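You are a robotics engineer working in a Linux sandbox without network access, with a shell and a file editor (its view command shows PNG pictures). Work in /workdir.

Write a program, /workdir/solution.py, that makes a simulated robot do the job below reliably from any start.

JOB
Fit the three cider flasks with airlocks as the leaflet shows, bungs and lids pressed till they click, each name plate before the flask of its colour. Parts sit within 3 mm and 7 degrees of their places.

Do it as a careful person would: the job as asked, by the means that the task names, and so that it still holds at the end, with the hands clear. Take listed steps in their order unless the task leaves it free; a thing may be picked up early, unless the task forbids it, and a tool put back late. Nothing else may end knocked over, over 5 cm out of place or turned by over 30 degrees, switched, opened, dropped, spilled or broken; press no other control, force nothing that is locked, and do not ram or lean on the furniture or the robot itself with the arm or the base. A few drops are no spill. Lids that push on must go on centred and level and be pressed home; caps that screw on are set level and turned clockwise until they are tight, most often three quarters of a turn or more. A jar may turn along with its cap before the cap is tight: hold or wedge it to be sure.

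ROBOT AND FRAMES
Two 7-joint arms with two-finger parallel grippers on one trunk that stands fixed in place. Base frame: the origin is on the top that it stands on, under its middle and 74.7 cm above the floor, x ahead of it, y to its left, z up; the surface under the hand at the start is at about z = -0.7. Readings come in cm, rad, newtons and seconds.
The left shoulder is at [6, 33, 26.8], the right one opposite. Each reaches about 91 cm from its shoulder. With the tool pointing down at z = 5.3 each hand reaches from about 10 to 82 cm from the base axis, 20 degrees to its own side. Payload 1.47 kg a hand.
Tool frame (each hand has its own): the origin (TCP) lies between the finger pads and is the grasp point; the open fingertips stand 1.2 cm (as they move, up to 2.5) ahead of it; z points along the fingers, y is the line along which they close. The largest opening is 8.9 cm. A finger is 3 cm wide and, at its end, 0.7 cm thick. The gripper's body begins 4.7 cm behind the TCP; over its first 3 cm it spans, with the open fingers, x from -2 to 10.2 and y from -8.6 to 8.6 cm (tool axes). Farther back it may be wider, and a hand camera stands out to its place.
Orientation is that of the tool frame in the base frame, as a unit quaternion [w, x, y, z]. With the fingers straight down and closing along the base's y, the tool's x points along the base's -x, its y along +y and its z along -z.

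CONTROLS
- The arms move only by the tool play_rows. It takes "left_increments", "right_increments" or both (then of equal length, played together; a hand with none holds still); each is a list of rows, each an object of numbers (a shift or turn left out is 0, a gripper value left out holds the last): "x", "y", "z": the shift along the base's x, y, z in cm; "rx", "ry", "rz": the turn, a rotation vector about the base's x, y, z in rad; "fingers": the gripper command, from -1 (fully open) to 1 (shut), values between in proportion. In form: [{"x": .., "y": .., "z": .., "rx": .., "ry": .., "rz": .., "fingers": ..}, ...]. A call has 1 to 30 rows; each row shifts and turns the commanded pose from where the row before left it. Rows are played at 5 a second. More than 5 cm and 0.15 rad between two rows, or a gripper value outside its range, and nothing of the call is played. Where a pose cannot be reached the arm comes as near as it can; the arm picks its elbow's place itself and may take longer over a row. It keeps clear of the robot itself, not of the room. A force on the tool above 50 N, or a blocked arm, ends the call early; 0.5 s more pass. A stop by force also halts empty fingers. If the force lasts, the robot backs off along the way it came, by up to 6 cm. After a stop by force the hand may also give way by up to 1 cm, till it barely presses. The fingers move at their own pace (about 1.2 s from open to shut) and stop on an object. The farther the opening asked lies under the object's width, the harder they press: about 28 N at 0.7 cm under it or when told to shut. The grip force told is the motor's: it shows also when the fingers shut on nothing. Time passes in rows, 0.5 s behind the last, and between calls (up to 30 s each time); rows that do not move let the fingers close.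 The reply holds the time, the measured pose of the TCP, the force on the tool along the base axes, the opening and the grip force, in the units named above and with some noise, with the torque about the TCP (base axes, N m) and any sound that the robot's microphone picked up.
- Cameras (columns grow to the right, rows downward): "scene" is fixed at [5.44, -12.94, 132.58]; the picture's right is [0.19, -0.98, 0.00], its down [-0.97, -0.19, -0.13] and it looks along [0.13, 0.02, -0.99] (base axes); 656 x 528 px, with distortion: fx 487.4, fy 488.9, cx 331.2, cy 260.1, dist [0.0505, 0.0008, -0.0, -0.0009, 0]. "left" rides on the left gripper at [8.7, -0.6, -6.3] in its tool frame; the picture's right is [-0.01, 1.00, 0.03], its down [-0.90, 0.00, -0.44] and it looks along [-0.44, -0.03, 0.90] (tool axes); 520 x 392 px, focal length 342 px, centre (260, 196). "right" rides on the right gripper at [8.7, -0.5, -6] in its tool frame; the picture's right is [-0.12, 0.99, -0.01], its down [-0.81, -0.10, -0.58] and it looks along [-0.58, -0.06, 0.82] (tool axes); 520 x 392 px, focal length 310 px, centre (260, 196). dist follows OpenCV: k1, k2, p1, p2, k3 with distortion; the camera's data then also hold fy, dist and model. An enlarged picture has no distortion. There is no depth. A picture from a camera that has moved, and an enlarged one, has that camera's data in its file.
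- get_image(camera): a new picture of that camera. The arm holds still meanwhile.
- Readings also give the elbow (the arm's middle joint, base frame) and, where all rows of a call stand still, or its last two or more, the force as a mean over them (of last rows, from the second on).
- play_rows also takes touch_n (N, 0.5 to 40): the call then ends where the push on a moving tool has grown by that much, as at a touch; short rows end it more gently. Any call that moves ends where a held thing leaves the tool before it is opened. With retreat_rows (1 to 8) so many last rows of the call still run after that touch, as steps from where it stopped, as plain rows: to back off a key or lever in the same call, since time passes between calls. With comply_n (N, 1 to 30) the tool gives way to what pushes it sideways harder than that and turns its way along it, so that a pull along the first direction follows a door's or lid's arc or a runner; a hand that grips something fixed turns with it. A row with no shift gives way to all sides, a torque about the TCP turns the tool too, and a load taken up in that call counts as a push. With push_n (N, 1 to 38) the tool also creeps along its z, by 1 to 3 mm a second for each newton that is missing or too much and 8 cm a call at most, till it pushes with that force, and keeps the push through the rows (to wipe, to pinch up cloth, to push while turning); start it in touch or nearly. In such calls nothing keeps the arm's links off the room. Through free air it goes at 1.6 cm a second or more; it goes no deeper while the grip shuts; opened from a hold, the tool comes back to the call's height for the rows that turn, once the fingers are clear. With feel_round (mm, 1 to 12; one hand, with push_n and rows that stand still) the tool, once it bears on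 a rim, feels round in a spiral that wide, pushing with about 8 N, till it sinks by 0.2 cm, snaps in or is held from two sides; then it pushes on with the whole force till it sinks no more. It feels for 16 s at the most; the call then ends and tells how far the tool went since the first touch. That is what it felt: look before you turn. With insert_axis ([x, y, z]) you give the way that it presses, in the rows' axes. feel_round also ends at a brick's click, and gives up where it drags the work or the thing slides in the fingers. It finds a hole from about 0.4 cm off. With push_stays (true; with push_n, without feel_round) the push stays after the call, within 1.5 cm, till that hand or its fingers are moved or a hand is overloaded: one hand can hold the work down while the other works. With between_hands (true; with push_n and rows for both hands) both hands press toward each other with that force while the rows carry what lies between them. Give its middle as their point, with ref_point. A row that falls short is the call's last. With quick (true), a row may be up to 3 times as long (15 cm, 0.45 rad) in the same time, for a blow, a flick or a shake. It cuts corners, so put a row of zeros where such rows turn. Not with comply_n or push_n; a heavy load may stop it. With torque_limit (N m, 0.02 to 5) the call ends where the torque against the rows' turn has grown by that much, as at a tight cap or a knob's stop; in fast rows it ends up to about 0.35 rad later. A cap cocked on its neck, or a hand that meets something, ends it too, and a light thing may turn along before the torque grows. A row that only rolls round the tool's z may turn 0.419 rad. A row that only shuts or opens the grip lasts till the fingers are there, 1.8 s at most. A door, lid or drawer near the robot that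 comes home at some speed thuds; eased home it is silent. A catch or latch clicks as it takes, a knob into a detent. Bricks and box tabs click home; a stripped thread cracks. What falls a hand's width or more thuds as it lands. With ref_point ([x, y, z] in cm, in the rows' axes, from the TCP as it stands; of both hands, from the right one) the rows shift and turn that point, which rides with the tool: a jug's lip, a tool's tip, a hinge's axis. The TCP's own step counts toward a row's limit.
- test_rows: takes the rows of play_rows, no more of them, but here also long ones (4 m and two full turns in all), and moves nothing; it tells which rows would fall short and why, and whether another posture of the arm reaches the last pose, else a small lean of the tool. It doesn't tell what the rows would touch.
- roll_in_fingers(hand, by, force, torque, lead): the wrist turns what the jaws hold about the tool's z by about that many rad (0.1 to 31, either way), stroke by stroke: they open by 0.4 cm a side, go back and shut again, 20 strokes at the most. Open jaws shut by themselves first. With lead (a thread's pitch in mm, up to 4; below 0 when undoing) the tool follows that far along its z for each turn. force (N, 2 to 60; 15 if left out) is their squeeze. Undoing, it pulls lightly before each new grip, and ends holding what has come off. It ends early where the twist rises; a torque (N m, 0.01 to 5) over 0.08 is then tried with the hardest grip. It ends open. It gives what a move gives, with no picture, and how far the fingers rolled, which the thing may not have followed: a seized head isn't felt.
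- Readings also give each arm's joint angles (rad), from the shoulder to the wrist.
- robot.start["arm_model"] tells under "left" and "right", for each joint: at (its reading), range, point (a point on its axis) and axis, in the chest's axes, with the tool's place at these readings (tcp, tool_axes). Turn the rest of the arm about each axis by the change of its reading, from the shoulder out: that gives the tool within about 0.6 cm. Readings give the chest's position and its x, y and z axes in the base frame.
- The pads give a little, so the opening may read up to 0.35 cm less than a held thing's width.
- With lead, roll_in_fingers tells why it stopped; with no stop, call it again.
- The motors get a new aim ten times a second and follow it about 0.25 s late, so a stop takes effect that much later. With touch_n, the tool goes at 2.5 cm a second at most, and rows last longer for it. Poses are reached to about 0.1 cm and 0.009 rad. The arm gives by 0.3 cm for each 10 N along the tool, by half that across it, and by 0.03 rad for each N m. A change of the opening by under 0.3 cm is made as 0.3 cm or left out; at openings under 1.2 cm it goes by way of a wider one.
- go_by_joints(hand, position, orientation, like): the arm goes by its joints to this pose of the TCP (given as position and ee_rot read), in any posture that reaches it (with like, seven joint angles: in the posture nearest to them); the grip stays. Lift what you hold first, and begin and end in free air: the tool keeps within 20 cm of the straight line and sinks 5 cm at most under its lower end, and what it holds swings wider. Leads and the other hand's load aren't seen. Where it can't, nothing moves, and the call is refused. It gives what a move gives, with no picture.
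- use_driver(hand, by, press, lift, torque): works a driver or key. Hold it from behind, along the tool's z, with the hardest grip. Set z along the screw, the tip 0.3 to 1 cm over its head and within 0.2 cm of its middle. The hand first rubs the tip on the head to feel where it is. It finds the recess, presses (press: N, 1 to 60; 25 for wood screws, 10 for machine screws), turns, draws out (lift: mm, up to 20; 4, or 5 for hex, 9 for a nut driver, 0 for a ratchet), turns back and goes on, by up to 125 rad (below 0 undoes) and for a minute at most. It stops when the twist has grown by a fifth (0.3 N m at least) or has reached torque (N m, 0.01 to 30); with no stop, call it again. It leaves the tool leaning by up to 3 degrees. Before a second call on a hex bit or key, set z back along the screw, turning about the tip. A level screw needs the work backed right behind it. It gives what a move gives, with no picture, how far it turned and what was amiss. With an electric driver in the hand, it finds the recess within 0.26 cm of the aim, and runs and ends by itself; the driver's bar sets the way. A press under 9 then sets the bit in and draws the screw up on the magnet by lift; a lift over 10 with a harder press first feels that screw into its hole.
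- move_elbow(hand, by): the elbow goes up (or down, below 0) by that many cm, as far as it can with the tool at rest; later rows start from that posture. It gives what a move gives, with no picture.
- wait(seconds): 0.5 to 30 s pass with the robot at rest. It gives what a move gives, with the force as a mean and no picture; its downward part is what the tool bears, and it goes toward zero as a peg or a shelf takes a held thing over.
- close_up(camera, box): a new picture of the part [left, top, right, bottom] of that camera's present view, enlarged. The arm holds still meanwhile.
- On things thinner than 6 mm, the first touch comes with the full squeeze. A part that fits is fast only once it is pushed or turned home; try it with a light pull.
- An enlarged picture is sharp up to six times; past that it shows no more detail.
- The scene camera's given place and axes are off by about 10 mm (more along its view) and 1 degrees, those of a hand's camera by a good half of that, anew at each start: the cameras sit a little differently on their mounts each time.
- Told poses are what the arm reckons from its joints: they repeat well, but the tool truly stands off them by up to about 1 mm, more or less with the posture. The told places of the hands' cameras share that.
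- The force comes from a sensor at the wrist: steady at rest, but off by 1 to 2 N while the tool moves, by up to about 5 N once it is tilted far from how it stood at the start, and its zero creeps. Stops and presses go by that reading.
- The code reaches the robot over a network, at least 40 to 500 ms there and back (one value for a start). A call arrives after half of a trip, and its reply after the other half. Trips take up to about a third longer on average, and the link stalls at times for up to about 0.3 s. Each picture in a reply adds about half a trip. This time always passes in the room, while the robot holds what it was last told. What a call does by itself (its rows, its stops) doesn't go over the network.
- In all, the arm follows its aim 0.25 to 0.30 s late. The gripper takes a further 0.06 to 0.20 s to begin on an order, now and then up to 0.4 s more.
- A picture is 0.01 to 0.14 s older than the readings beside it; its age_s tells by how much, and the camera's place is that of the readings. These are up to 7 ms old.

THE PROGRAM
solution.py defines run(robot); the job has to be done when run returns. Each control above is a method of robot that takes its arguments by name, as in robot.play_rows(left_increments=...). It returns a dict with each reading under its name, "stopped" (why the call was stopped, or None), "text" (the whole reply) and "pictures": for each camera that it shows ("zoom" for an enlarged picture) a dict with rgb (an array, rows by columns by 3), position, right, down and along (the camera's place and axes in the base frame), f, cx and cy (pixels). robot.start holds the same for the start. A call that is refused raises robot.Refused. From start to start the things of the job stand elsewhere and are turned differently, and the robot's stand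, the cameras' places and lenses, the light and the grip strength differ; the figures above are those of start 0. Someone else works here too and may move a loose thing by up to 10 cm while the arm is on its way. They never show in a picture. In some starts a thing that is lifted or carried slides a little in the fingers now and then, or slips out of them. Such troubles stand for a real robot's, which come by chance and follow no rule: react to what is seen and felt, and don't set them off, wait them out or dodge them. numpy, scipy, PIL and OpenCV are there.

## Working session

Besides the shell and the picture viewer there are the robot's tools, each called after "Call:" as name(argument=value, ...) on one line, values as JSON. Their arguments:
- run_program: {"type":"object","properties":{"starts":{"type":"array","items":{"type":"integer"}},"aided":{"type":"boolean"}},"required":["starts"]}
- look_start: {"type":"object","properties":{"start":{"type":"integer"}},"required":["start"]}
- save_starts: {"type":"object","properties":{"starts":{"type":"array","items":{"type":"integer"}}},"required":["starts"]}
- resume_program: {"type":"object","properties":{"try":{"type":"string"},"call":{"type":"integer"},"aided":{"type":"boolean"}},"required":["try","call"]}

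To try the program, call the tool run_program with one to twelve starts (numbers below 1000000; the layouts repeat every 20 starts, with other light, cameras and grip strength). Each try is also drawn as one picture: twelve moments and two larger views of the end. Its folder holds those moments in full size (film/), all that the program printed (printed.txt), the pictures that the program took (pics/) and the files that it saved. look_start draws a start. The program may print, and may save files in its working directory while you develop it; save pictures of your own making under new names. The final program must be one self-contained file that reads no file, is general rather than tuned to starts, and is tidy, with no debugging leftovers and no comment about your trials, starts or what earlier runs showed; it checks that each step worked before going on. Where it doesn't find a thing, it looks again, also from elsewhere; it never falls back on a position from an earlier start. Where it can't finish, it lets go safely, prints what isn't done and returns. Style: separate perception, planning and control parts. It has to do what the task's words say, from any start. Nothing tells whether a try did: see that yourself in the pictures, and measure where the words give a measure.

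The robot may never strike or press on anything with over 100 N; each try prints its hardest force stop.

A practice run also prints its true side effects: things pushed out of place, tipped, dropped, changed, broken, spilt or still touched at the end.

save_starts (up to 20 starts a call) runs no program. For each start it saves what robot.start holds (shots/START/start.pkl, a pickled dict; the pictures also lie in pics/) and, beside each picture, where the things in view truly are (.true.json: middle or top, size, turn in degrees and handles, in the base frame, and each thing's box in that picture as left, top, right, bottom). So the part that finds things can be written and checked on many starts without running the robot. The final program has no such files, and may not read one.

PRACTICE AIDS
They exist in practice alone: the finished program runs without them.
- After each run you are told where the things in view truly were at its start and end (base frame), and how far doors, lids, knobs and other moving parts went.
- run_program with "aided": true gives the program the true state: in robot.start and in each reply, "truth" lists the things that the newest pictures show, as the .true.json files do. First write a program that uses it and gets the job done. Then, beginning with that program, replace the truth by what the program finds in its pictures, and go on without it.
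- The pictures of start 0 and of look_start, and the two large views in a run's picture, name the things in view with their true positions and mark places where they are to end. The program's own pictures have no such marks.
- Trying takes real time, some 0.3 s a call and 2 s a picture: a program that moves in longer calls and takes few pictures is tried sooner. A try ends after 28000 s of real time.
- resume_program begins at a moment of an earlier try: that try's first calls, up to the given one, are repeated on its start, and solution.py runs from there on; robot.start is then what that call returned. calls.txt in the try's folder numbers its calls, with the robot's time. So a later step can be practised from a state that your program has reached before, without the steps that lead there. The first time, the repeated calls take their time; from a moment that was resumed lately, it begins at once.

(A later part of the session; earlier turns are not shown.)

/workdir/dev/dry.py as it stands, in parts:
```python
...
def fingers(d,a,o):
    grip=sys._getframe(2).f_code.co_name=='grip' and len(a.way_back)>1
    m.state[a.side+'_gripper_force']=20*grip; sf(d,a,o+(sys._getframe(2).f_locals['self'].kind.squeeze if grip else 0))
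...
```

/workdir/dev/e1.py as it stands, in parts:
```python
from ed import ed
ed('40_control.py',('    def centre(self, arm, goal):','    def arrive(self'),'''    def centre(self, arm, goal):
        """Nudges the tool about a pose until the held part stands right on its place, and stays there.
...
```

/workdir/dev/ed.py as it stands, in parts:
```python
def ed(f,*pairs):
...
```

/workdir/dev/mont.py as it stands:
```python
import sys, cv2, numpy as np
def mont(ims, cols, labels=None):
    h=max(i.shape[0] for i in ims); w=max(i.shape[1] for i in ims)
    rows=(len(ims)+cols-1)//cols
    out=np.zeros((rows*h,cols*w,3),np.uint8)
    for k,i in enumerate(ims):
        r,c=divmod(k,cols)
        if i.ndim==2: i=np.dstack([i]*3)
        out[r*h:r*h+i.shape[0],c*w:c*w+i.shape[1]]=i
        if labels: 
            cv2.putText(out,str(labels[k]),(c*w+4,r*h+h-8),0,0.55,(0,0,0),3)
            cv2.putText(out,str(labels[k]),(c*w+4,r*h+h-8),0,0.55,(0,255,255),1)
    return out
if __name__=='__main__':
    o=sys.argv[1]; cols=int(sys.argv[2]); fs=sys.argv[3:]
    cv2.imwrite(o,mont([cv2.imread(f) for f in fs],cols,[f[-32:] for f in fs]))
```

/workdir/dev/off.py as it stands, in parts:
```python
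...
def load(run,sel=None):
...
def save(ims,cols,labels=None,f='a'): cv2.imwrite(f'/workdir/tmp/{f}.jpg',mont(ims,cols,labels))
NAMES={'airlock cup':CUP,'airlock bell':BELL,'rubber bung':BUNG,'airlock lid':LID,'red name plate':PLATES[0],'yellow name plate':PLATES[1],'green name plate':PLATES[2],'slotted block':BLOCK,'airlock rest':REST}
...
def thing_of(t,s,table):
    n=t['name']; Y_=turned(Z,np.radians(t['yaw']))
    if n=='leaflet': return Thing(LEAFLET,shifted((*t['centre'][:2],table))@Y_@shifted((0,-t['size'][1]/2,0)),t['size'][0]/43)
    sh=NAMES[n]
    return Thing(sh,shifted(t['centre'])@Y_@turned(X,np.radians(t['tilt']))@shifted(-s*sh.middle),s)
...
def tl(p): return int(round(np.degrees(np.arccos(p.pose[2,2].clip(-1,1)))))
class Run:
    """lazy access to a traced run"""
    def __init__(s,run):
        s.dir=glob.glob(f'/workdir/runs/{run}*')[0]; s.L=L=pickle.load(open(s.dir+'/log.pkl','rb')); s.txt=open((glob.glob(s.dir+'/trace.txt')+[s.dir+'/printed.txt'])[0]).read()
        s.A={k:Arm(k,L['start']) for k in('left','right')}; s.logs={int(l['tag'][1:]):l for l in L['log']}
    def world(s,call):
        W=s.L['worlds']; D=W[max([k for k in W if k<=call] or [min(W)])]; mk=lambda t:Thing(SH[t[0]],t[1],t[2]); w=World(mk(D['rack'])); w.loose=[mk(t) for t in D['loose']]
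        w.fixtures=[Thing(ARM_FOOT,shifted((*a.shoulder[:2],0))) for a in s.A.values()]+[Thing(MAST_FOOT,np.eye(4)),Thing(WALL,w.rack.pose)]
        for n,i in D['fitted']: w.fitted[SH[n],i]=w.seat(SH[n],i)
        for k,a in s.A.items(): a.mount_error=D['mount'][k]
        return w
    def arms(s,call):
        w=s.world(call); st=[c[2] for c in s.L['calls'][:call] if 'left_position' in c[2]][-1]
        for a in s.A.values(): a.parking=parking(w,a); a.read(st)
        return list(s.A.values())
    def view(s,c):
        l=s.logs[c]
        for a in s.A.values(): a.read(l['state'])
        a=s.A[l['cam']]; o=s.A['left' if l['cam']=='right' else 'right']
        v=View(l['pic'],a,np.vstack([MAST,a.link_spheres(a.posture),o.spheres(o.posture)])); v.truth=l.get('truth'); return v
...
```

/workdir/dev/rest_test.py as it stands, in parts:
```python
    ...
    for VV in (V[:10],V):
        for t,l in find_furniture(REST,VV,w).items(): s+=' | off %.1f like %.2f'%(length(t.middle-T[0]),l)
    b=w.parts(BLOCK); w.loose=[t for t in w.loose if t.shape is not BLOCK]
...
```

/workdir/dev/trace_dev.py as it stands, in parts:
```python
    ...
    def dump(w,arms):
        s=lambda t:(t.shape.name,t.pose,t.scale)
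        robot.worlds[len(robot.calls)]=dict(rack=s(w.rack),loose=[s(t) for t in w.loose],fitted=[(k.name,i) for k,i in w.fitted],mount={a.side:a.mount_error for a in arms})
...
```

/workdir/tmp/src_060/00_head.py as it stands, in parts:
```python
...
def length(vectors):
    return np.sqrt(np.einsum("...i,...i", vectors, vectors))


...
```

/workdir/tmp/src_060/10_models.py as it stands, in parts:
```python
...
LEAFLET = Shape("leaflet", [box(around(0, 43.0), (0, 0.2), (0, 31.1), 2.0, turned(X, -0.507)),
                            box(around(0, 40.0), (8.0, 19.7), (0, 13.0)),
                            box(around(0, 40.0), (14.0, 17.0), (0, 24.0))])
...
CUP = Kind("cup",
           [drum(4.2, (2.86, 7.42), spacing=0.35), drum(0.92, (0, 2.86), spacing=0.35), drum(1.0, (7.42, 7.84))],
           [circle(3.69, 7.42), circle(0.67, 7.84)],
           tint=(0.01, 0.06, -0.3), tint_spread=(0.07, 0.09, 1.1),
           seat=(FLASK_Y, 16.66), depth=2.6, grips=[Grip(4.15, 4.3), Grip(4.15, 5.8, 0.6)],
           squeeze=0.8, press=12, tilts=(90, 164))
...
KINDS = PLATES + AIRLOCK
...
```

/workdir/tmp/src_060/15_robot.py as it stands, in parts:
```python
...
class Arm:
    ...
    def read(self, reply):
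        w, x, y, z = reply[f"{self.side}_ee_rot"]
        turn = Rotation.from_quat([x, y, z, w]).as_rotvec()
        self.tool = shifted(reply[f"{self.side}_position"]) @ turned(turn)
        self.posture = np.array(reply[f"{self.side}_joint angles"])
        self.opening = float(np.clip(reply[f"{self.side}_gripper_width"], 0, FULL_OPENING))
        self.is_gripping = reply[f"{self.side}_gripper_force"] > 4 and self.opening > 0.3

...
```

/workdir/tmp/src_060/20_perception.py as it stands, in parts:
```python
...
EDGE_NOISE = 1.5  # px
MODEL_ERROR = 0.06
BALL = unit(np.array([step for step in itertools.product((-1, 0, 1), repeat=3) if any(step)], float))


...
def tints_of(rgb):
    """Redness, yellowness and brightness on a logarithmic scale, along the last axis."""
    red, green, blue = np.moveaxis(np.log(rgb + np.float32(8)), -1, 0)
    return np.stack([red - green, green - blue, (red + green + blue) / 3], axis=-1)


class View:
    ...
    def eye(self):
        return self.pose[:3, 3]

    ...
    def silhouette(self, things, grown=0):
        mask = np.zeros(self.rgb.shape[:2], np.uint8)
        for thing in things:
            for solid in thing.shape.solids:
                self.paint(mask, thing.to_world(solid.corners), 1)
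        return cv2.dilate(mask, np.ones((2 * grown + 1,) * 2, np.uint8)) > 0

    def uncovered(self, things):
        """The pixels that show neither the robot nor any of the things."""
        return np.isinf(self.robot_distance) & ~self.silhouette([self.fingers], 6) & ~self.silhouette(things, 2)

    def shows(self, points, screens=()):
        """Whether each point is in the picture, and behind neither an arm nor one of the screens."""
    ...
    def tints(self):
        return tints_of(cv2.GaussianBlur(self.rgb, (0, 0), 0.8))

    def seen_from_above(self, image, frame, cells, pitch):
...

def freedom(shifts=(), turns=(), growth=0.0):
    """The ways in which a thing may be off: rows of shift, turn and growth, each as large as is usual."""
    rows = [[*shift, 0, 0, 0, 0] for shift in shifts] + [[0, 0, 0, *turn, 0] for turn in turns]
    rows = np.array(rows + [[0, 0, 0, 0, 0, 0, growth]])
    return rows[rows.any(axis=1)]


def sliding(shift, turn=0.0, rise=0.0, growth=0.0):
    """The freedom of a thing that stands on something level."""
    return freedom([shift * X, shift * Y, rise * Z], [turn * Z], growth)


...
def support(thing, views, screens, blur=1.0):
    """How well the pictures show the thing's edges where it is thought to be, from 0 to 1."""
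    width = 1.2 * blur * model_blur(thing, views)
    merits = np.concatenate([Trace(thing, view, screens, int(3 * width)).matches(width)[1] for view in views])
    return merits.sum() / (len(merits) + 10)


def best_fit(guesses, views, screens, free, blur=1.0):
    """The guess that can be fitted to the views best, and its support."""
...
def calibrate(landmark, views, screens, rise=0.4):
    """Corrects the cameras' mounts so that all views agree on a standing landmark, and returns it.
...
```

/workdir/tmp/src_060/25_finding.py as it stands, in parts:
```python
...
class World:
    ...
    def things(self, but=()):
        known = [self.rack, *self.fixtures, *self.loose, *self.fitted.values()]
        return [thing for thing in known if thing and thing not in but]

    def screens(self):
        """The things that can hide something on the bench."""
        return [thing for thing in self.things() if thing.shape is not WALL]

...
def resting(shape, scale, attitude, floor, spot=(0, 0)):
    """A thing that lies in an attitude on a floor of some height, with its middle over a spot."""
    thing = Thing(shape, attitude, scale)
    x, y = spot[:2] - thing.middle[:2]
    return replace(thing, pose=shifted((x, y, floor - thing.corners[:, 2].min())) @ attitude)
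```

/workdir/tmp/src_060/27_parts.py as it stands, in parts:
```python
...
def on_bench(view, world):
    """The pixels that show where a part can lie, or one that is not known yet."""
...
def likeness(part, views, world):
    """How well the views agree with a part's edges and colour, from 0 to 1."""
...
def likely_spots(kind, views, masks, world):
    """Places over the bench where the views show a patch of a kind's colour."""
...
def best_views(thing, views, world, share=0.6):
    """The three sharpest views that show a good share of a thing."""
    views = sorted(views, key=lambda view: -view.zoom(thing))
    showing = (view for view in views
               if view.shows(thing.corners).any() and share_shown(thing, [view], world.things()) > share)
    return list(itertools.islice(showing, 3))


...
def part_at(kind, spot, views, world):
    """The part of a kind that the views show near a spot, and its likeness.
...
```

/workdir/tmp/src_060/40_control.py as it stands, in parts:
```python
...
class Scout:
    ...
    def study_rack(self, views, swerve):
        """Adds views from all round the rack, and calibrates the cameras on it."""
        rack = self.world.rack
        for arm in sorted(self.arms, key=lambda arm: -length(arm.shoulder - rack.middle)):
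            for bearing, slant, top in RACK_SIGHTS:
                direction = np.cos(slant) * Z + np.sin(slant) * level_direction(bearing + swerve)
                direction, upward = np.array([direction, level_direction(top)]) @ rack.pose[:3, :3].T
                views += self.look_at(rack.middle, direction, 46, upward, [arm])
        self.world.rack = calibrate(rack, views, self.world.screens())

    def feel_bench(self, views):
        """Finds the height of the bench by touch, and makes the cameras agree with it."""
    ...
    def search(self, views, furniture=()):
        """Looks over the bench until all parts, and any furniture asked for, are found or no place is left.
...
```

View /workdir/tmp/a.jpg

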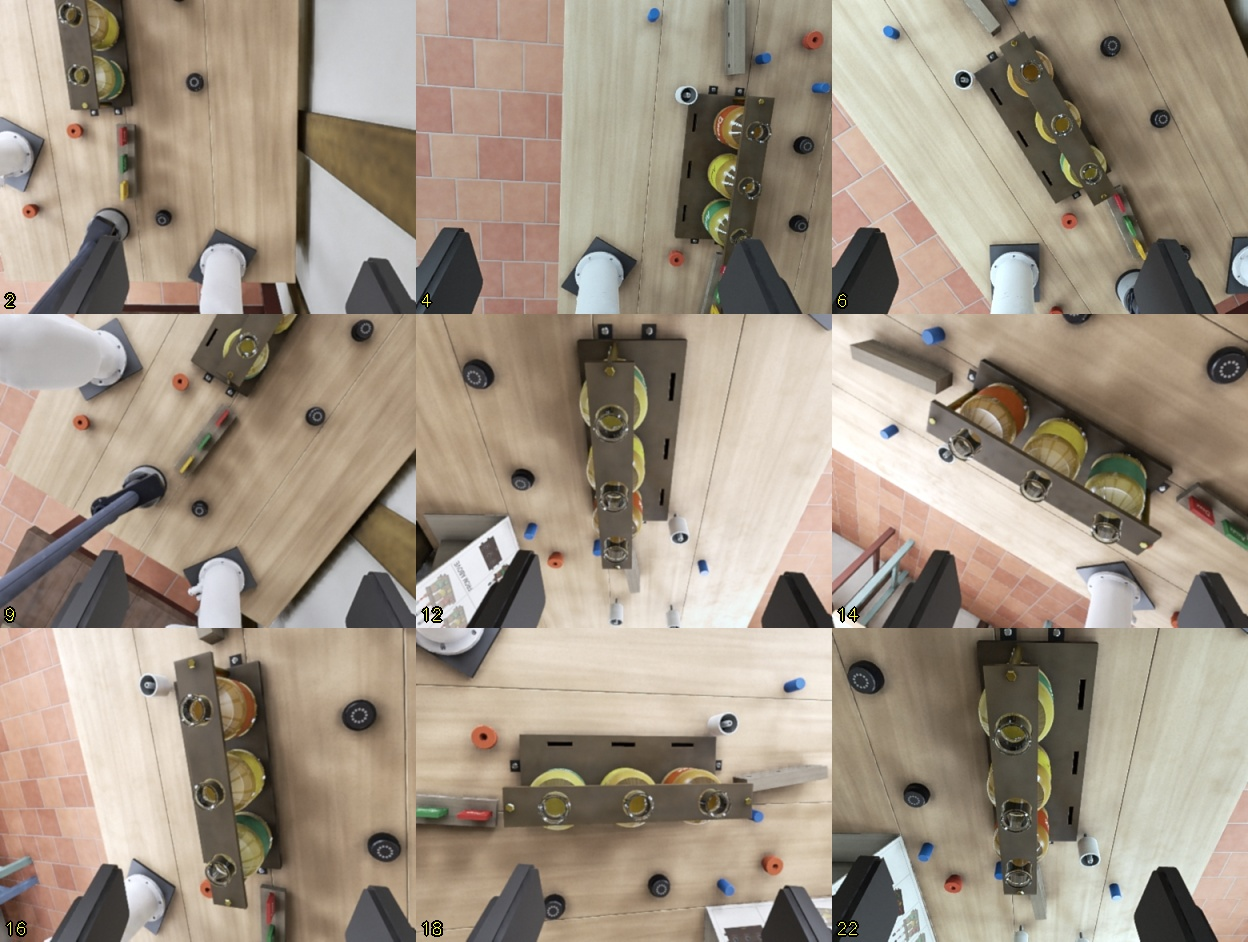

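```bash
cd /workdir/dev; cat > t1.py <<'E'
from off import *
R=Run('061_start241'); w=R.world(84); R.arms(84)
cs=[c for c in R.logs if c<=75]; V=[R.view(c) for c in cs]
T=[t for t in V[0].truth if 'cup' in t['name']]
masks=[on_bench(v,w) for v in V]
print([s.round(1) for s in likely_spots(CUP,V,masks,w)])
print([s.round(1) for s in likely_spots(CUP,V[:12],masks[:12],w)])
ims=[];lab=[]
for t in T:
    p=resting(CUP,w.rack.scale,np.eye(4),w.table,np.array(t['centre']))
    bv=best_views(p,V,w); print([cs[V.index(v)] for v in bv])
    q,l=part_at(CUP,p.middle,V,w); print('part_at',q.middle-t['centre'],tl(q),l,'support',support(q,bv,w.things()))
    for v in bv:
        sil=v.silhouette([p]); wood=np.median(v.tints[on_bench(v,w)],axis=0)
        print('  ',cs[V.index(v)],v.arm.side,'cup',np.median(v.tints[sil],axis=0),'wood',wood,'chance',v.chances[CUP][sil].mean().round(2),'like %.2f'%likeness(q,[v],w))
        ims+=[cv2.resize(v.rgb[...,::-1].astype(np.uint8),None,fx=.6,fy=.6),cv2.resize(np.uint8(255*v.chances[CUP])[...,None].repeat(3,2),None,fx=.6,fy=.6)]; lab+=[cs[V.index(v)]]*2
save(ims[:16],4,lab[:16])
E
python t1.py
```

```text
[array([44. , 16. ,  3.8]), array([53.5, 21.5,  3.8]), array([-1. , 26. ,  3.8]), array([12. , 38.5,  3.8]), array([-5. , 26.5,  3.8]), array([74.5,  6.5,  3.8]), array([68. , 69. ,  3.8]), array([80. , -2. ,  3.8]), array([-24. ,  18.5,   3.8]), array([99. , 57. ,  3.8]), array([67.5, 36. ,  3.8]), array([63. , 25.5,  3.8])]
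[array([-1. , 26. ,  3.8]), array([44. , 15.5,  3.8]), array([-5.5, 26.5,  3.8]), array([14. , 39. ,  3.8]), array([54. , 20.5,  3.8]), array([10. , 39.5,  3.8]), array([74. ,  6.5,  3.8]), array([68. , 69. ,  3.8]), array([80. , -2. ,  3.8]), array([36.5, 10. ,  3.8]), array([63. , 25.5,  3.8]), array([51. , 27.5,  3.8])]
[27, 40, 29]
part_at [-0.09 -0.11  0.15] 0 0.347237062022277 support 0.49173349235227853
   27 left cup [-0.09 -0.03  4.71] wood [0.08 0.15 4.94] chance 0.83 like 0.39
   40 left cup [-0.09 -0.02  4.9 ] wood [0.07 0.15 4.91] chance 0.77 like 0.26
   29 left cup [-0.09 -0.03  4.92] wood [0.07 0.15 5.04] chance 0.77 like 0.33
[42, 64, 75]
part_at [-0.09  0.01  0.15] 0 0.3992539970926498 support 0.6176289944653891
   42 left cup [-0.1  -0.03  4.82] wood [-0.    0.09  5.29] chance 0.54 like 0.42
   64 left cup [-0.09 -0.02  4.67] wood [0.03 0.13 5.18] chance 0.71 like 0.32
   75 left cup [-0.1  -0.04  5.33] wood [-0.01  0.08  5.33] chance 0.42 like 0.33
[42, 75]
part_at [-0.05  0.04  0.15] 0 0.34624942553584714 support 0.5600654950200449
   42 left cup [-0.1  -0.03  4.84] wood [-0.    0.09  5.29] chance 0.53 like 0.35
   75 left cup [-0.1  -0.04  5.32] wood [-0.01  0.08  5.33] chance 0.45 like 0.31
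```

View /workdir/tmp/a.jpg

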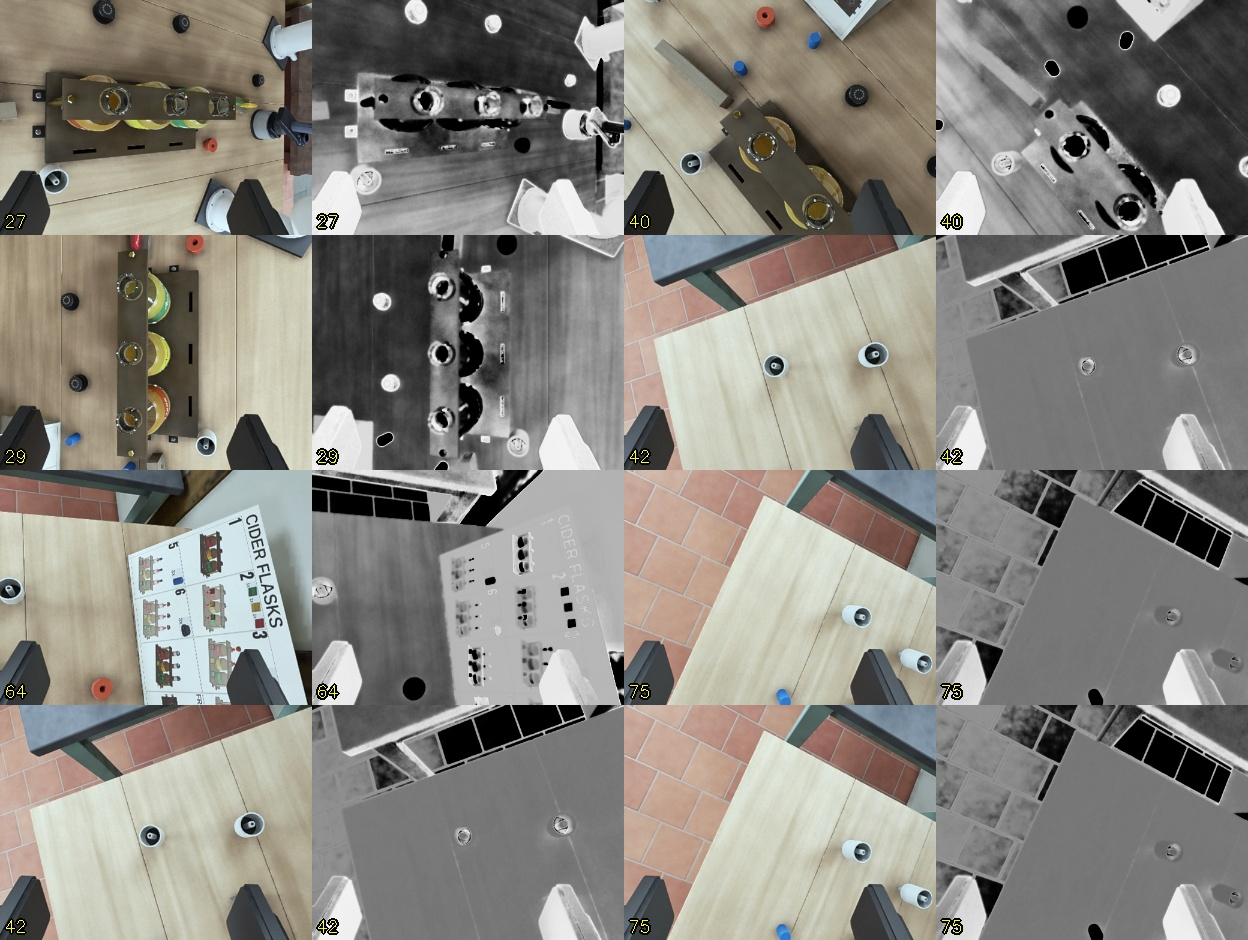

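```bash
cd /workdir/dev; ls -d ../runs/*/log.pkl | wc -l; du -sh ../runs; ls ../shots | wc -l; cat > tint_data.py <<'E'
from off import *
import os
out=[]; seen=set(); part=int(sys.argv[1])
runs=[]
for d in sorted(glob.glob('/workdir/runs/*/log.pkl'),reverse=True):
    run=d.split('/')[-2]; m=re.search(r'start(\d+)',run)
    if not m or 'resum' in run or 'from' in run: continue
    if m[1] in seen: continue
    seen.add(m[1]); runs.append(run)
t0=time.time()
for run in runs[part::2]:
    if time.time()-t0>500: break
    try:
        R=Run(run); W=R.L['worlds']; c0=[k for k in sorted(W) if len(W[k]['loose'])>10][0]; w=R.world(c0)
    except Exception as e: continue
    for c in [c for c in R.logs if c<=c0+10][:22]:
        v=R.view(c)
        if not v.truth: continue
        T=v.tints; b=on_bench(v,w)
        if b.mean()<.02: continue
        wood=np.median(T[b],axis=0); f=cv2.erode(np.uint8(v.silhouette([v.fingers])),np.ones((15,15),np.uint8))>0
        if f.sum()<100: continue
        fing=v.rgb[f].mean(axis=0); unc=v.uncovered([w.rack])
        for t in v.truth:
            if t['name'] in NAMES and NAMES[t['name']] in KINDS and t['tilt']<3:
                p=thing_of(t,w.rack.scale,0)
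                if not v.shows(p.corners).all(): continue
                s=v.silhouette([p])
                if unc[s].mean()<.95: continue
                ring=v.silhouette([p],20)&~v.silhouette([p],8)&b
                if ring.sum()<50: continue
                out.append(dict(run=run,c=c,side=v.arm.side,kind=p.shape.name,tint=np.median(T[s],axis=0),sd=T[s].std(axis=0),wood=wood,near=np.median(T[ring],axis=0),fing=fing,mean=v.rgb.mean(axis=(0,1))))
pickle.dump(out,open(f'/workdir/data/tints{part}.pkl','wb')); print(len(out),len({o['run'] for o in out}))
E
export OMP_NUM_THREADS=1; (timeout 560 python tint_data.py 0 & timeout 560 python tint_data.py 1; wait)
```

```text
128
7.6G	../runs
20
2800 40
2778 38
```

```bash
cd /workdir/dev; cat > t1.py <<'E'
from off import *
D=sum([pickle.load(open(f'/workdir/data/tints{i}.pkl','rb')) for i in (0,1)],[])
C=[d for d in D if d['kind']=='cup']
keys=sorted({(d['run'],d['side']) for d in C})
rows=[]
for k in keys:
    S=[d for d in C if (d['run'],d['side'])==k]; A=[d for d in D if (d['run'],d['side'])==k]
    L=[d for d in A if d['kind']=='lid']
    m=lambda S,f:np.median([d[f] for d in S],axis=0)
    rows.append(np.r_[m(S,'tint'),m(S,'near'),m(A,'wood'),tints_of(m(A,'fing')),np.std([tints_of(d['fing']) for d in A],axis=0),m(L,'tint') if L else [np.nan]*3,len(S)])
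rows=np.array(rows); print(len(rows))
for n,i in (('cup',0),('near',3),('wood',6),('fing',9),('fingsd',12),('lid',15)): print(n,np.nanmean(rows[:,i:i+3],0),np.nanstd(rows[:,i:i+3],0),np.nanmin(rows[:,i:i+3],0),np.nanmax(rows[:,i:i+3],0))
for n,i in (('near',3),('wood',6),('fing',9),('lid',15)):
    d=rows[:,:3]-rows[:,i:i+3]; print('cup-',n,np.nanmean(d,0),np.nanstd(d,0),np.nanmin(d,0),np.nanmax(d,0))
o=np.argsort(length(rows[:,3:5]-(0.01,0.06)))
for i in o[:14]: print(keys[i],'cup',rows[i,:3],'near',rows[i,3:6],'wood',rows[i,6:8],'fing',rows[i,9:12],int(rows[i,-1]))
print()
o=np.argsort(-length((rows[:,:2]-(0.01,0.06))/(.07,.09)))
for i in o[:10]: print(keys[i],'cup',rows[i,:3],'near',rows[i,3:6],'wood',rows[i,6:8],'fing',rows[i,9:12],int(rows[i,-1]))
X_=np.array([np.r_[tints_of(d['fing'])[:2],d['wood'][:2],1] for d in C]); Y_=np.array([d['tint'][:2] for d in C])
for cols in ([4],[0,1,4],[2,3,4],[0,1,2,3,4]):
    b=np.linalg.lstsq(X_[:,cols],Y_,rcond=None)[0]; r=Y_-X_[:,cols]@b; print(cols,b.T.round(2).tolist(),r.std(0).round(3),np.percentile(r,[1,99],axis=0).T.round(2).tolist())
E
python t1.py
```

```text
151
cup [0.02 0.07 4.85] [0.05 0.06 0.18] [-0.13 -0.08  4.38] [0.12 0.21 5.28]
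near [0.17 0.28 4.84] [0.07 0.13 0.21] [ 0.01 -0.01  4.25] [0.43 0.8  5.4 ]
wood [0.18 0.29 4.81] [0.07 0.12 0.14] [0.04 0.01 4.38] [0.4  0.74 5.13]
fing [0.08 0.09 3.85] [0.05 0.06 0.16] [-0.1  -0.11  3.41] [0.17 0.23 4.33]
fingsd [0.01 0.02 0.09] [0.   0.01 0.04] [0.   0.01 0.02] [0.03 0.04 0.18]
lid [0.09 0.07 3.76] [0.05 0.06 0.16] [-0.08 -0.09  3.34] [0.19 0.22 4.11]
cup- near [-0.15 -0.22  0.01] [0.06 0.11 0.16] [-0.32 -0.59 -0.42] [-0.02 -0.02  0.44]
cup- wood [-0.16 -0.22  0.05] [0.05 0.1  0.16] [-0.29 -0.53 -0.46] [-0.04 -0.04  0.45]
cup- fing [-0.06 -0.02  1.  ] [0.02 0.03 0.17] [-0.11 -0.09  0.51] [-0.    0.05  1.46]
cup- lid [-0.07 -0.01  1.09] [0.02 0.02 0.16] [-0.11 -0.07  0.62] [-0.01  0.05  1.49]
('061_start241', 'right') cup [ 0.   -0.01  5.1 ] near [0.05 0.07 5.37] wood [0.11 0.15] fing [ 0.01 -0.02  4.33] 3
('061_start241', 'left') cup [-0.09 -0.03  4.86] near [0.02 0.1  5.28] wood [0.07 0.15] fing [-0.02 -0.    4.02] 6
('061_start242', 'left') cup [-0.04  0.01  4.85] near [0.1  0.13 5.1 ] wood [0.12 0.13] fing [0.03 0.03 3.93] 1
('051_start217', 'left') cup [-0.07 -0.    4.9 ] near [0.06 0.16 4.97] wood [0.09 0.19] fing [-0.03  0.06  3.74] 10
('033_start119', 'right') cup [-0.02 -0.03  4.95] near [0.12 0.08 5.11] wood [0.18 0.11] fing [0.03 0.   3.89] 3
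('051_start214', 'right') cup [-0.02  0.    4.98] near [0.12 0.12 4.78] wood [0.14 0.14] fing [0.04 0.05 3.71] 3
('023_start115', 'right') cup [-0.05  0.07  4.77] near [0.01 0.19 4.66] wood [0.04 0.26] fing [-0.02  0.08  3.57] 8
('042_start121', 'right') cup [0.1  0.03 5.12] near [0.12 0.13 5.3 ] wood [0.14 0.2 ] fing [0.16 0.05 4.13] 3
('051_start214', 'left') cup [-0.06  0.03  4.77] near [0.09 0.17 4.86] wood [0.11 0.17] fing [-0.01  0.07  3.55] 3
('051_start213', 'right') cup [-0.03  0.05  5.24] near [0.15 0.1  5.  ] wood [0.15 0.09] fing [0.07 0.11 3.78] 3
('061_start242', 'right') cup [0.03 0.07 5.1 ] near [0.12 0.15 5.07] wood [0.16 0.17] fing [0.07 0.06 3.82] 1
('054_start226', 'right') cup [-0.02  0.01  4.94] near [0.07 0.19 5.22] wood [0.11 0.23] fing [0.09 0.05 4.  ] 9
('061_start246', 'left') cup [-0.02 -0.01  4.81] near [0.14 0.14 4.93] wood [0.17 0.15] fing [0.05 0.04 3.76] 7
('044_start133', 'left') cup [-0.04 -0.08  4.86] near [0.1  0.18 4.79] wood [0.11 0.18] fing [-0.02 -0.11  4.05] 8

('024_start112', 'right') cup [0.1  0.21 4.72] near [0.21 0.8  4.66] wood [0.2  0.74] fing [0.14 0.18 3.84] 5
('051_start210', 'left') cup [-0.13 -0.    4.6 ] near [0.14 0.21 4.37] wood [0.11 0.19] fing [-0.05  0.04  3.71] 6
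('051_start210', 'right') cup [-0.12  0.02  4.91] near [0.11 0.21 4.6 ] wood [0.08 0.19] fing [-0.1  -0.    4.11] 6
('044_start133', 'left') cup [-0.04 -0.08  4.86] near [0.1  0.18 4.79] wood [0.11 0.18] fing [-0.02 -0.11  4.05] 8
('061_start252', 'right') cup [0.1  0.16 4.99] near [0.27 0.26 4.82] wood [0.25 0.26] fing [0.15 0.16 3.85] 5
('061_start241', 'left') cup [-0.09 -0.03  4.86] near [0.02 0.1  5.28] wood [0.07 0.15] fing [-0.02 -0.    4.02] 6
('042_start129', 'left') cup [0.12 0.05 4.39] near [0.43 0.37 4.54] wood [0.4  0.31] fing [0.16 0.04 3.8 ] 7
('061_start244', 'right') cup [0.04 0.2  4.74] near [0.19 0.37 4.66] wood [0.18 0.37] fing [0.11 0.23 3.74] 8
('028_start109', 'right') cup [0.04 0.2  5.  ] near [0.22 0.33 4.78] wood [0.19 0.32] fing [0.07 0.17 3.82] 11
('054_start221', 'right') cup [ 0.09 -0.03  4.91] near [ 0.17 -0.01  5.29] wood [0.24 0.01] fing [ 0.12 -0.01  4.22] 3
[4] [[0.019999999552965164], [0.07000000029802322]] [0.05 0.06] [[-0.13, 0.11], [-0.11, 0.14]]
[0, 1, 4] [[0.8899999856948853, -0.10000000149011612, -0.03999999910593033], [-0.05000000074505806, 0.8999999761581421, -0.009999999776482582]] [0.02 0.03] [[-0.05, 0.06], [-0.06, 0.07]]
[2, 3, 4] [[0.4399999976158142, 0.12999999523162842, -0.09000000357627869], [0.14000000059604645, 0.2800000011920929, -0.03999999910593033]] [0.04 0.05] [[-0.09, 0.08], [-0.1, 0.12]]
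[0, 1, 2, 3, 4] [[0.7799999713897705, -0.10999999940395355, 0.12999999523162842, 0.029999999329447746, -0.05999999865889549], [-0.1599999964237213, 0.8299999833106995, 0.07999999821186066, 0.10000000149011612, -0.03999999910593033]] [0.02 0.03] [[-0.05, 0.05], [-0.06, 0.07]]
```

```bash
cd /workdir/dev; cat ../src/25_finding.py; sed -n '/^class Arm/,/def tool_at/p' ../src/15_robot.py; cat rec.py
```

```text
# ======================================================================================
# Perception: finding the things on the table
# ======================================================================================

MAP_CORNER = np.array([-40.0, -120.0, 0.0])
MAP_SIZE = np.array([170, 240])


@dataclass
class World:
    """What is known of the bench and the things on it."""

    rack: Thing = None
    fixtures: list = field(default_factory=list)
    loose: list = field(default_factory=list)
    fitted: dict = field(default_factory=dict)  # by kind and flask
    losses: list = field(default_factory=list)  # places where something has gone missing

    @property
    def table(self):
        return self.rack.pose[2, 3] if self.rack else -0.5

    def over_bench(self, points):
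        """Whether each point is over the bench and clear of its borders."""
        offsets = np.abs(carried(inverse(self.rack.pose), points) - BENCH.middle)
        return np.all(offsets[..., :2] < BENCH.solids[0].half[:2] - 3, axis=-1)

    def bench_grid(self, pitch):
        """Points on the bench, clear of its borders."""
        (left, front, _), (right, back, _) = BENCH.corners.min(axis=0) + 4, BENCH.corners.max(axis=0) - 4
        x, y = np.meshgrid(np.arange(left, right + 1, pitch), np.arange(front, back + 1, pitch))
        return carried(self.rack.pose, np.stack([x, y, 0 * x], axis=-1))

    def floor_at(self, spot):
        """The height of the bench at a spot, or that of the low thing which stands there."""
        heights = self.table + np.arange(0, 6, 0.1)
        column = spot * (1, 1, 0) + np.outer(heights + 0.05, Z)
        room = np.min([thing.distance(column) for thing in [self.rack, *self.parts(BLOCK, REST)]], axis=0)
        return heights[np.argmax(room > 0)]

    def things(self, but=()):
        known = [self.rack, *self.fixtures, *self.loose, *self.fitted.values()]
        return [thing for thing in known if thing and thing not in but]

    def screens(self):
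        """The things that can hide something on the bench."""
        return [thing for thing in self.things() if thing.shape is not WALL]

    def parts(self, *kinds):
        return [thing for thing in self.loose if thing.shape in kinds]

    def missing(self, shape):
        """How many things of a shape have yet to be found."""
        return (len(FLASK_XS) if shape in AIRLOCK else 1) - sum(thing.shape is shape for thing in self.things())

    def without(self, thing):
        return replace(self, loose=[other for other in self.loose if other is not thing])

    def admit(self, things):
        """Takes in things, in their order, as long as any of their shape are missing."""
        for thing in things:
            if self.missing(thing.shape) and thing not in self.loose:
                self.loose.append(thing)

    def lose(self, thing):
        self.loose = self.without(thing).loose
        self.losses.append(np.append(thing.middle[:2], self.table + 2))

    def has_loss_near(self, spot):
        return any(length(spot - loss) < 20 for loss in self.losses)

    def seat(self, kind, flask):
        """A part of a kind as it is to end up at a flask."""
        return replace(self.rack, shape=kind,
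                       pose=self.rack.pose @ shifted(self.rack.scale * np.array([FLASK_XS[flask], *kind.seat])))


def mean_of_views(layers, weights):
    """A weighted mean that fades where no view has any weight."""
    return sum(layer * weight for layer, weight in zip(layers, weights)) / (sum(weights) + np.float32(1))


def peaks_of(scores, count, apart):
    """Rows and columns of the highest cells that have no higher one near them."""
    tops = np.argwhere((scores >= cv2.dilate(scores, np.ones((apart, apart), np.uint8))) & (scores > 0))
    return tops[np.argsort(-scores[tuple(tops.T)])[:count]]


def edge_map(views, masks, height):
    """The edges that the views agree on at a height, as the cosine and sine of twice their direction."""
    frame, fine, layers, weights = shifted(MAP_CORNER + (-0.25, -0.25, height)), tuple(2 * MAP_SIZE), [], []
    for view, mask in zip(views, masks):
        plan = view.seen_from_above(cv2.GaussianBlur(view.rgb, (0, 0), 1.0), frame, fine, 0.5)
        dx, dy = (cv2.Sobel(plan, -1, *order) / (4 * length(plan) + 160)[..., None] for order in ((1, 0), (0, 1)))
        doubled = np.stack([(dy * dy - dx * dx).sum(axis=2), -2 * (dx * dy).sum(axis=2)], axis=-1)
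        doubled /= (length(doubled) + (2 * EDGE_CONTRAST) ** 2)[..., None]
        weight = cv2.erode(view.seen_from_above(mask, frame, fine, 0.5), np.ones((5, 5), np.uint8))
        layers.append(cv2.resize(doubled, tuple(MAP_SIZE), interpolation=cv2.INTER_AREA))
        weights.append(cv2.resize(weight, tuple(MAP_SIZE), interpolation=cv2.INTER_AREA)[..., None])
    edges = mean_of_views(layers, weights)
    return cv2.GaussianBlur(edges, (0, 0), 0.9) - cv2.GaussianBlur(edges, (0, 0), 3.0)


def outline_matches(model, views, masks, headings=full_circle(72), count=80):
    """Copies of a thing that stands at the origin, put where its level edges agree best with the views."""
    points, tangents = model.edges(model.middle + (0, -20, 300))
    level = np.abs(tangents[:, 2]) < 0.1
    edges = np.hstack([points, tangents])[level]
    tiers = np.round(edges[:, 2] / 1.2)
    maps = {tier: edge_map(views, masks, edges[tiers == tier, 2].mean()) for tier in np.unique(tiers)}
    half, spins, scores = int(length(points[:, :2]).max()) + 2, turned(Z, headings), []
    for spin in spins:
        x, y, _, dx, dy, _ = carried_edges(spin, edges).T
        cells = np.round([y, x]).astype(int) + half
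        scores.append(np.zeros(MAP_SIZE[::-1], np.float32))
        doubled = [dx * dx - dy * dy, 2 * dx * dy]
        for (tier, agreed), (channel, wanted) in itertools.product(maps.items(), enumerate(doubled)):
            kernel = np.zeros((2 * half + 1,) * 2, np.float32)
            np.add.at(kernel, tuple(cells), wanted * (tiers == tier))
            scores[-1] += cv2.filter2D(agreed[..., channel], -1, kernel, borderType=cv2.BORDER_CONSTANT)
    best_spins = np.argmax(scores, axis=0)
    return [replace(model, pose=shifted(MAP_CORNER + (column, row, 0)) @ spins[best_spins[row, column]] @ model.pose)
            for row, column in peaks_of(np.max(scores, axis=0), count, 7)]


def find_rack(views, arms, screens):
    """The rack, with the cameras calibrated on it, or None. Its bench is the top that the arms stand on."""
    for arm in arms:
        arm.mount_error = np.eye(4)
    feet = np.array([arm.shoulder * (1, 1, 0) for arm in arms])
    masks = [view.uncovered(screens) for view in views]
    guesses = [guess for guess in outline_matches(resting(RACK, 1.0, np.eye(4), -0.5), views, masks)
               if Thing(BENCH, guess.pose).distance(feet).max() < 1.5]
    if not guesses:
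        return None
    rack, _ = best_fit(guesses[:8], views, screens, sliding(1.2, 0.05, 0.3, 0.04), 2.5)
    rack = calibrate(rack, views, screens)
    return rack if support(rack, views, screens) > 0.5 and share_shown(rack, views, screens) > 0.8 else None


def match_plates(views, world):
    """For each flask, the name plate that has the colour of its band; None if the views leave doubt."""
    rack, normals, tints = world.rack, level_direction(full_circle(36)), []
    for x in FLASK_XS:
        band = rack.to_world((FLASK_WIDTH / 2 + 0.15) * normals + (x, FLASK_Y, LABEL_HEIGHT))
        colours = []
        for view in views:
            facing = np.sum(unit(view.eye - band) @ rack.pose[:3, :3] * normals, axis=1)
            shown = view.shows(band, [*world.screens(), view.fingers]) & (facing > 0.25)
            colours += list(sampled(view.rgb, view.project(band)[None])[0, shown])
        if len(colours) < 5:
            return None
        tints.append(np.median(tints_of(np.array(colours)), axis=0)[:2])
    misfits = {plates: np.sum(np.subtract(tints, [plate.tint[:2] for plate in plates]) ** 2)
               for plates in itertools.permutations(PLATES)}
    best, second, *_ = sorted(misfits, key=misfits.get)
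    return best if misfits[second] - misfits[best] > 0.2 else None


def least_seen(views, world, wanted, tried, hints):
    """A list with the middle of a large part of the bench that the views show less often than wanted, if any.

    Places near the hints come first, then those near the rack.
    """
    grid = world.bench_grid(2.0) + Z
    cells = grid.reshape(-1, 3)
    sights = sum(view.shows(cells, [*world.screens(), view.fingers]) * ramp(length(cells - view.eye), 110, 75)
                 for view in views)
    need = ramp(sights + np.zeros(len(cells)), wanted, 0) ** 2
    need *= np.min([thing.distance(cells) - 1.5 for thing in world.things()]
                   + [length(cells - spot) - 8 for spot in tried], axis=0) > 0
    scores = need * cv2.GaussianBlur(need.reshape(grid.shape[:2]), (0, 0), 6).ravel()
    chances = 0.01 + ramp(length(cells - world.rack.middle), 70, 45)
    scores *= (scores > 0.04 / wanted) * (chances + sum(10 * ramp(length(cells - hint), 45, 10) for hint in hints))
    return [cells[scores.argmax()]] if scores.any() else []


def is_upright(part):
    return part.pose[2, 2] > 0.8


def turned_over(part, turn):
    """A part turned about its middle, by a rotation given in its own frame."""
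    middle = part.scale * part.shape.middle
    return replace(part, pose=part.pose @ shifted(middle) @ turn @ shifted(-middle))


def resting(shape, scale, attitude, floor, spot=(0, 0)):
    """A thing that lies in an attitude on a floor of some height, with its middle over a spot."""
    thing = Thing(shape, attitude, scale)
    x, y = spot[:2] - thing.middle[:2]
    return replace(thing, pose=shifted((x, y, floor - thing.corners[:, 2].min())) @ attitude)


class Arm:
    """The kinematics of an arm, its camera's mount and its latest readings."""

    def __init__(self, side, start):
        self.side = side
        self.read(start)
        model, chest = start["arm_model"][side], np.array(start["chest position"])
        self.lowest, self.highest = np.transpose(model["range"])
        undone, axes, pivots = np.eye(4), [], []
        for point, axis, angle in zip(model["point"], model["axis"], model["at"]):
            pivots.append(carried(undone, chest + point))
            axes.append(unit(undone[:3, :3] @ axis))
            undone = shifted(pivots[-1]) @ turned(axes[-1], -angle) @ shifted(-pivots[-1]) @ undone
        self.axes, self.pivots, self.shoulder = np.array(axes), np.array(pivots), pivots[0]
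        self.senses = np.sign(self.axes.sum(axis=1))
        self.upright_tool = undone @ from_axes(model["tool_axes"], chest + model["tcp"])
        self.twists = np.zeros((7, 4, 4))
        self.twists[:, :3, :3] = np.cross(np.eye(3), self.axes[:, None])
        self.twists[:, :3, 3] = np.cross(self.pivots, self.axes)
        self.mount = inverse(self.tool) @ camera_pose(start["pictures"][side])
        self.mount_error = np.eye(4)
        self.parking = self.posture
        self.shunned = []  # postures in which a step has lately failed
        self.unreached = []  # and those to which it has found no way
        self.trail = []  # the postures from which it has set out on long moves
        self.way_back = []  # the tool poses by which it has come down from cruise level
        self.load = None  # the part in its fingers, in the tool frame

    def read(self, reply):
        w, x, y, z = reply[f"{self.side}_ee_rot"]
        turn = Rotation.from_quat([x, y, z, w]).as_rotvec()
        self.tool = shifted(reply[f"{self.side}_position"]) @ turned(turn)
        self.posture = np.array(reply[f"{self.side}_joint angles"])
        self.opening = float(np.clip(reply[f"{self.side}_gripper_width"], 0, FULL_OPENING))
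        self.is_gripping = reply[f"{self.side}_gripper_force"] > 4 and self.opening > 0.3

    @property
    def heading(self):
        """How far inward the hand stands from straight ahead of the shoulder, in degrees."""
        x, y, _ = self.tool[:3, 3] - self.shoulder
        return np.degrees(np.arctan2(y, x)) * self.senses[0]

    def frames(self, postures):
        """How each link is displaced from where it is when the arm points straight up."""
        angles = np.asarray(postures)[..., None, None]
        frames = np.eye(4) + np.sin(angles) * self.twists + (1 - np.cos(angles)) * (self.twists @ self.twists)
        for joint in range(1, 7):
            frames[..., joint, :, :] = frames[..., joint - 1, :, :] @ frames[..., joint, :, :]
        return frames

    def tool_at(self, postures):
import pickle, time, numpy as np, cv2
def watchdog(sec):
    import signal, faulthandler
    def h(*a): raise KeyboardInterrupt('watchdog')
    try: signal.signal(signal.SIGALRM,h); signal.alarm(int(sec))
    except ValueError: pass
    faulthandler.dump_traceback_later(sec+60,exit=True,file=open('watchdog.txt','w'))
class Rec:
    """records every call and reply"""
    def __init__(s,r):
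        s.r=r; s.start=r.start; s.Refused=r.Refused; s.calls=[]; s.last=r.start; s.log=[]; s.wall=0; s.t0=time.time(); s.resumed=None
        if r.start.get('t',1)>0.5:
            s.resumed=R=pickle.load(open('/workdir/tmp/resume.pkl','rb')); s.calls=[('old',{},'')]*R['call']
            s.start={**R['start'],**s.wait(seconds=0.5)}; s.start['pictures']={c:s.get_image(camera=c)['pictures'][c] for c in('left','right')}
    def __getattr__(s,n):
        def f(**k):
            t=time.time()
            try: r=getattr(s.r,n)(**k)
            except s.Refused as e:
                print('  # refused',n,e); s.calls.append((n,k,str(e))); raise
            finally: s.wall+=time.time()-t
            s.calls.append((n,k,r))
            if 'left_position' in r: s.last=r
            if n=='go_by_joints':
                q=np.array(r[k['hand']+'_joint angles'])
                if abs(q-k['like']).max()>0.12 or r['stopped']: print('  # joints off',len(s.calls),k['hand'],np.round(k['like'],2),q.round(2),r['stopped'])
            if n=='play_rows' and r['stopped'] and 'as was asked' not in r['stopped']: print('  # stop',len(s.calls),r['stopped'][:150])
            if r.get('heard'): print('  # heard',len(s.calls),r['heard'])
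            for p in (r.get('pictures') or {}).values():
                s.log.append(dict(cam=k['camera'],tag=f'c{len(s.calls)}',pic=p,state={a:b for a,b in s.last.items() if a not in('pictures','text')},truth=r.get('truth')))
            return r
        return f
    def save(s):
        print(f'  # calls {len(s.calls)} pics {len(s.log)} sim {s.last["t"]:.0f} robot wall {s.wall:.0f} own {time.time()-s.t0-s.wall:.0f}')
        pickle.dump(dict(start=s.start,log=s.log,calls=s.calls,worlds=s.__dict__.get('worlds')),open('log.pkl','wb'))
```

```bash
cd /workdir/dev; cat > e.py <<'E'
from ed import ed
ed('15_robot.py','''        self.mount_error = np.eye(4)
''','''        self.mount_error = np.eye(4)
        self.cast = np.zeros(3)  # the tint that its camera adds to everything
''')
ed('20_perception.py','''        return tints_of(cv2.GaussianBlur(self.rgb, (0, 0), 0.8))
''','''        return tints_of(cv2.GaussianBlur(self.rgb, (0, 0), 0.8)) - np.float32(self.arm.cast)
''','''MODEL_ERROR = 0.06
''','''MODEL_ERROR = 0.06
FINGER_TINT = (0.08, 0.09, 0.0)
''','''def freedom(shifts=()''','''def balance_colours(views):
    """Tells each camera's colour cast from how it shows the grey fingers."""
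    for arm in {view.arm for view in views}:
        greys = np.vstack([view.tints[view.silhouette([view.fingers])] for view in views if view.arm is arm])
        arm.cast = arm.cast + (np.median(greys, axis=0) - FINGER_TINT) * (1, 1, 0)


def freedom(shifts=()''')
ed('40_control.py','''        self.world.rack = calibrate(rack, views, self.world.screens())
''','''        self.world.rack = calibrate(rack, views, self.world.screens())
        balance_colours(views)
''')
E
python e.py; python build.py
python - <<'E'
import re
s=open('off.py').read()
s=s.replace("s.logs={int(l['tag'][1:]):l for l in L['log']}\n","s.logs={int(l['tag'][1:]):l for l in L['log']}\n        if L['calls'][0][0]!='old': balance_colours([s.view(c) for c in list(s.logs)[:10]])\n")
open('off.py','w').write(s)
E
cat > cup_test.py <<'E'
from off import *
import os
D=sum([pickle.load(open(f'/workdir/data/tints{i}.pkl','rb')) for i in (0,1)],[])
con={}
for d in D:
    if d['kind']=='cup': con.setdefault(d['run'],[]).append(length((d['tint']-d['near'])[:2]))
runs=sorted(con,key=lambda r:np.median(con[r]))
def case(run):
    R=Run(run); W=R.L['worlds']; c0=[k for k in sorted(W) if len(W[k]['loose'])>10][0]; w=R.world(c0)
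    V=[R.view(c) for c in [c for c in R.logs if c<=c0][:20]]
    T={tuple(np.round(t['centre'][:2])):t for v in V for t in v.truth or [] if 'cup' in t['name']}
    w.loose=[t for t in w.loose if t.shape is LEAFLET]
    return R,w,V,list(T.values())
if __name__=='__main__':
  for n in map(int,sys.argv[1:]):
    run=runs[n if n<16 else 16+(n-16)*15]; R,w,V,T=case(run); casts={a:a.cast for a in R.A.values()}
    masks=[on_bench(v,w) for v in V]; out=[]
    for bal,tint,sp in eval(os.environ['VAR']):
        for a in casts: a.cast=casts[a]*bal
        CUP.tint,CUP.tint_spread=tint,sp
        for v in V: v.chances={}
        S=np.array(likely_spots(CUP,V,masks,w)); o=''
        for t in T:
            d=length((S-t['centre'])[:,:2]); k=np.flatnonzero(d<2.5)
            p=thing_of(t,w.rack.scale,0); bv=best_views(p,V,w)
            l=likeness(best_fit([p],bv,w.things(),sliding(.3,rise=.2))[0],bv,w) if bv and t['tilt']<3 else 0
            o+=' %2s/%2.0f'%(k[0] if len(k) else '--',100*l)
        out.append(o+' n%2d'%len(S))
    print(run[-3:],'%.2f'%np.median(con[run]),*[c[:2] for c in casts.values()],'\t',' |'.join(out),flush=True)
E
VAR="[(0,(.01,.06,-.3),(.07,.09,1.1)),(1,(.02,.07,-.3),(.07,.09,1.1)),(1,(.0,.04,-.3),(.05,.065,1.1))]" ./par.sh cup_test.py
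```

```text
2606 lines
221 0.09 [ 0.04 -0.02] [ 0.04 -0.1 ] 	   0/39  1/34  2/41 n12 |  0/44  4/36  5/43 n12 |  0/40  1/34  2/39 n12
240 0.14 [0. 0.] [0.06 0.02] 	   2/53  4/44  0/50 n12 |  5/55  4/47  0/55 n12 |  1/53  3/41  0/50 n12
241 0.15 [-0.1  -0.09] [-0.06 -0.1 ] 	  --/35 --/37 --/38 n12 |  3/48  4/50  9/54 n12 |  0/44  2/45  5/52 n12
131 0.15 [-0.01  0.05] [0.01 0.07] 	   0/65  5/54  1/68 n12 |  0/67  5/56  1/68 n12 |  0/65  2/52  1/66 n12
242 0.15 [-0.04 -0.04] [ 0.01 -0.01] 	   2/47  0/ 0  5/ 0 n12 |  3/48  0/ 0  5/ 0 n12 |  1/46  0/ 0  2/ 0 n12
100 0.17 [-0.06  0.05] [-0.07  0.05] 	   5/44  4/52  3/59 n12 |  5/44  4/53  1/61 n12 |  1/43  3/53  0/56 n12
115 0.17 [ 0.06 -0.01] [-0.08  0.01] 	   0/69  2/60  3/55 n12 |  3/70  2/62  4/56 n12 |  0/66  2/60  1/53 n12
215 0.17 [-0.04  0.07] [-0.03  0.04] 	   0/68  5/56  4/47 n12 |  1/68  4/57  5/45 n12 |  0/65  3/56  1/46 n12
201 0.18 [0.05 0.07] [0.06 0.04] 	   0/61  3/40 --/39 n12 |  0/66  5/48 --/40 n12 |  0/62  2/43 --/42 n12
101 0.18 [0.07 0.01] [0.02 0.01] 	   0/62  1/61  4/58 n12 |  2/67  0/64  6/59 n12 |  0/63  1/60  2/56 n12
219 0.18 [ 0.02 -0.  ] [0.01 0.13] 	   2/72  1/57  0/68 n12 |  3/73  1/61  0/68 n12 |  2/72  1/57  0/67 n12
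213 0.18 [0.04 0.02] [-0.01  0.01] 	   3/62  0/62  2/55 n12 |  4/64  1/62  3/56 n12 |  3/60  0/61  1/55 n12
121 0.19 [-0.   -0.02] [ 0.06 -0.02] 	   0/48  3/61  1/53 n12 |  0/50  4/61  2/53 n12 |  0/47  2/59  1/52 n12
214 0.19 [-0.07 -0.01] [-0.04 -0.04] 	   2/59  5/59  6/60 n12 |  2/60  4/60  3/58 n12 |  0/57  2/57  4/55 n 8
119 0.20 [-0.03 -0.08] [-0.05 -0.09] 	   4/75  2/61  0/65 n12 |  3/75  1/62  0/65 n12 |  2/73  0/59  1/63 n12
218 0.20 [-0.04  0.05] [0.05 0.05] 	   0/68  1/64  2/54 n12 |  0/72  1/66  4/55 n12 |  1/69  0/62  2/54 n12
217 0.20 [-0.1  -0.05] [-0.06  0.  ] 	   4/59 --/42  1/60 n12 |  1/61  9/50  0/62 n12 |  0/58  3/49  1/56 n12
134 0.24 [0.05 0.03] [0.02 0.04] 	   0/63  3/54  4/51 n12 |  2/63  3/55  9/49 n12 |  0/62  1/54  4/49 n12
211 0.29 [0.05 0.13] [0.07 0.08] 	   0/67  2/46  1/66 n12 |  0/72  5/53  1/71 n12 |  0/69  2/49  1/68 n12
249 0.33 [-0.02 -0.04] [ 0.07 -0.05] 	   4/42  0/76  1/66 n12 |  5/45  0/77  1/67 n12 |  2/39  0/73  1/65 n12
```

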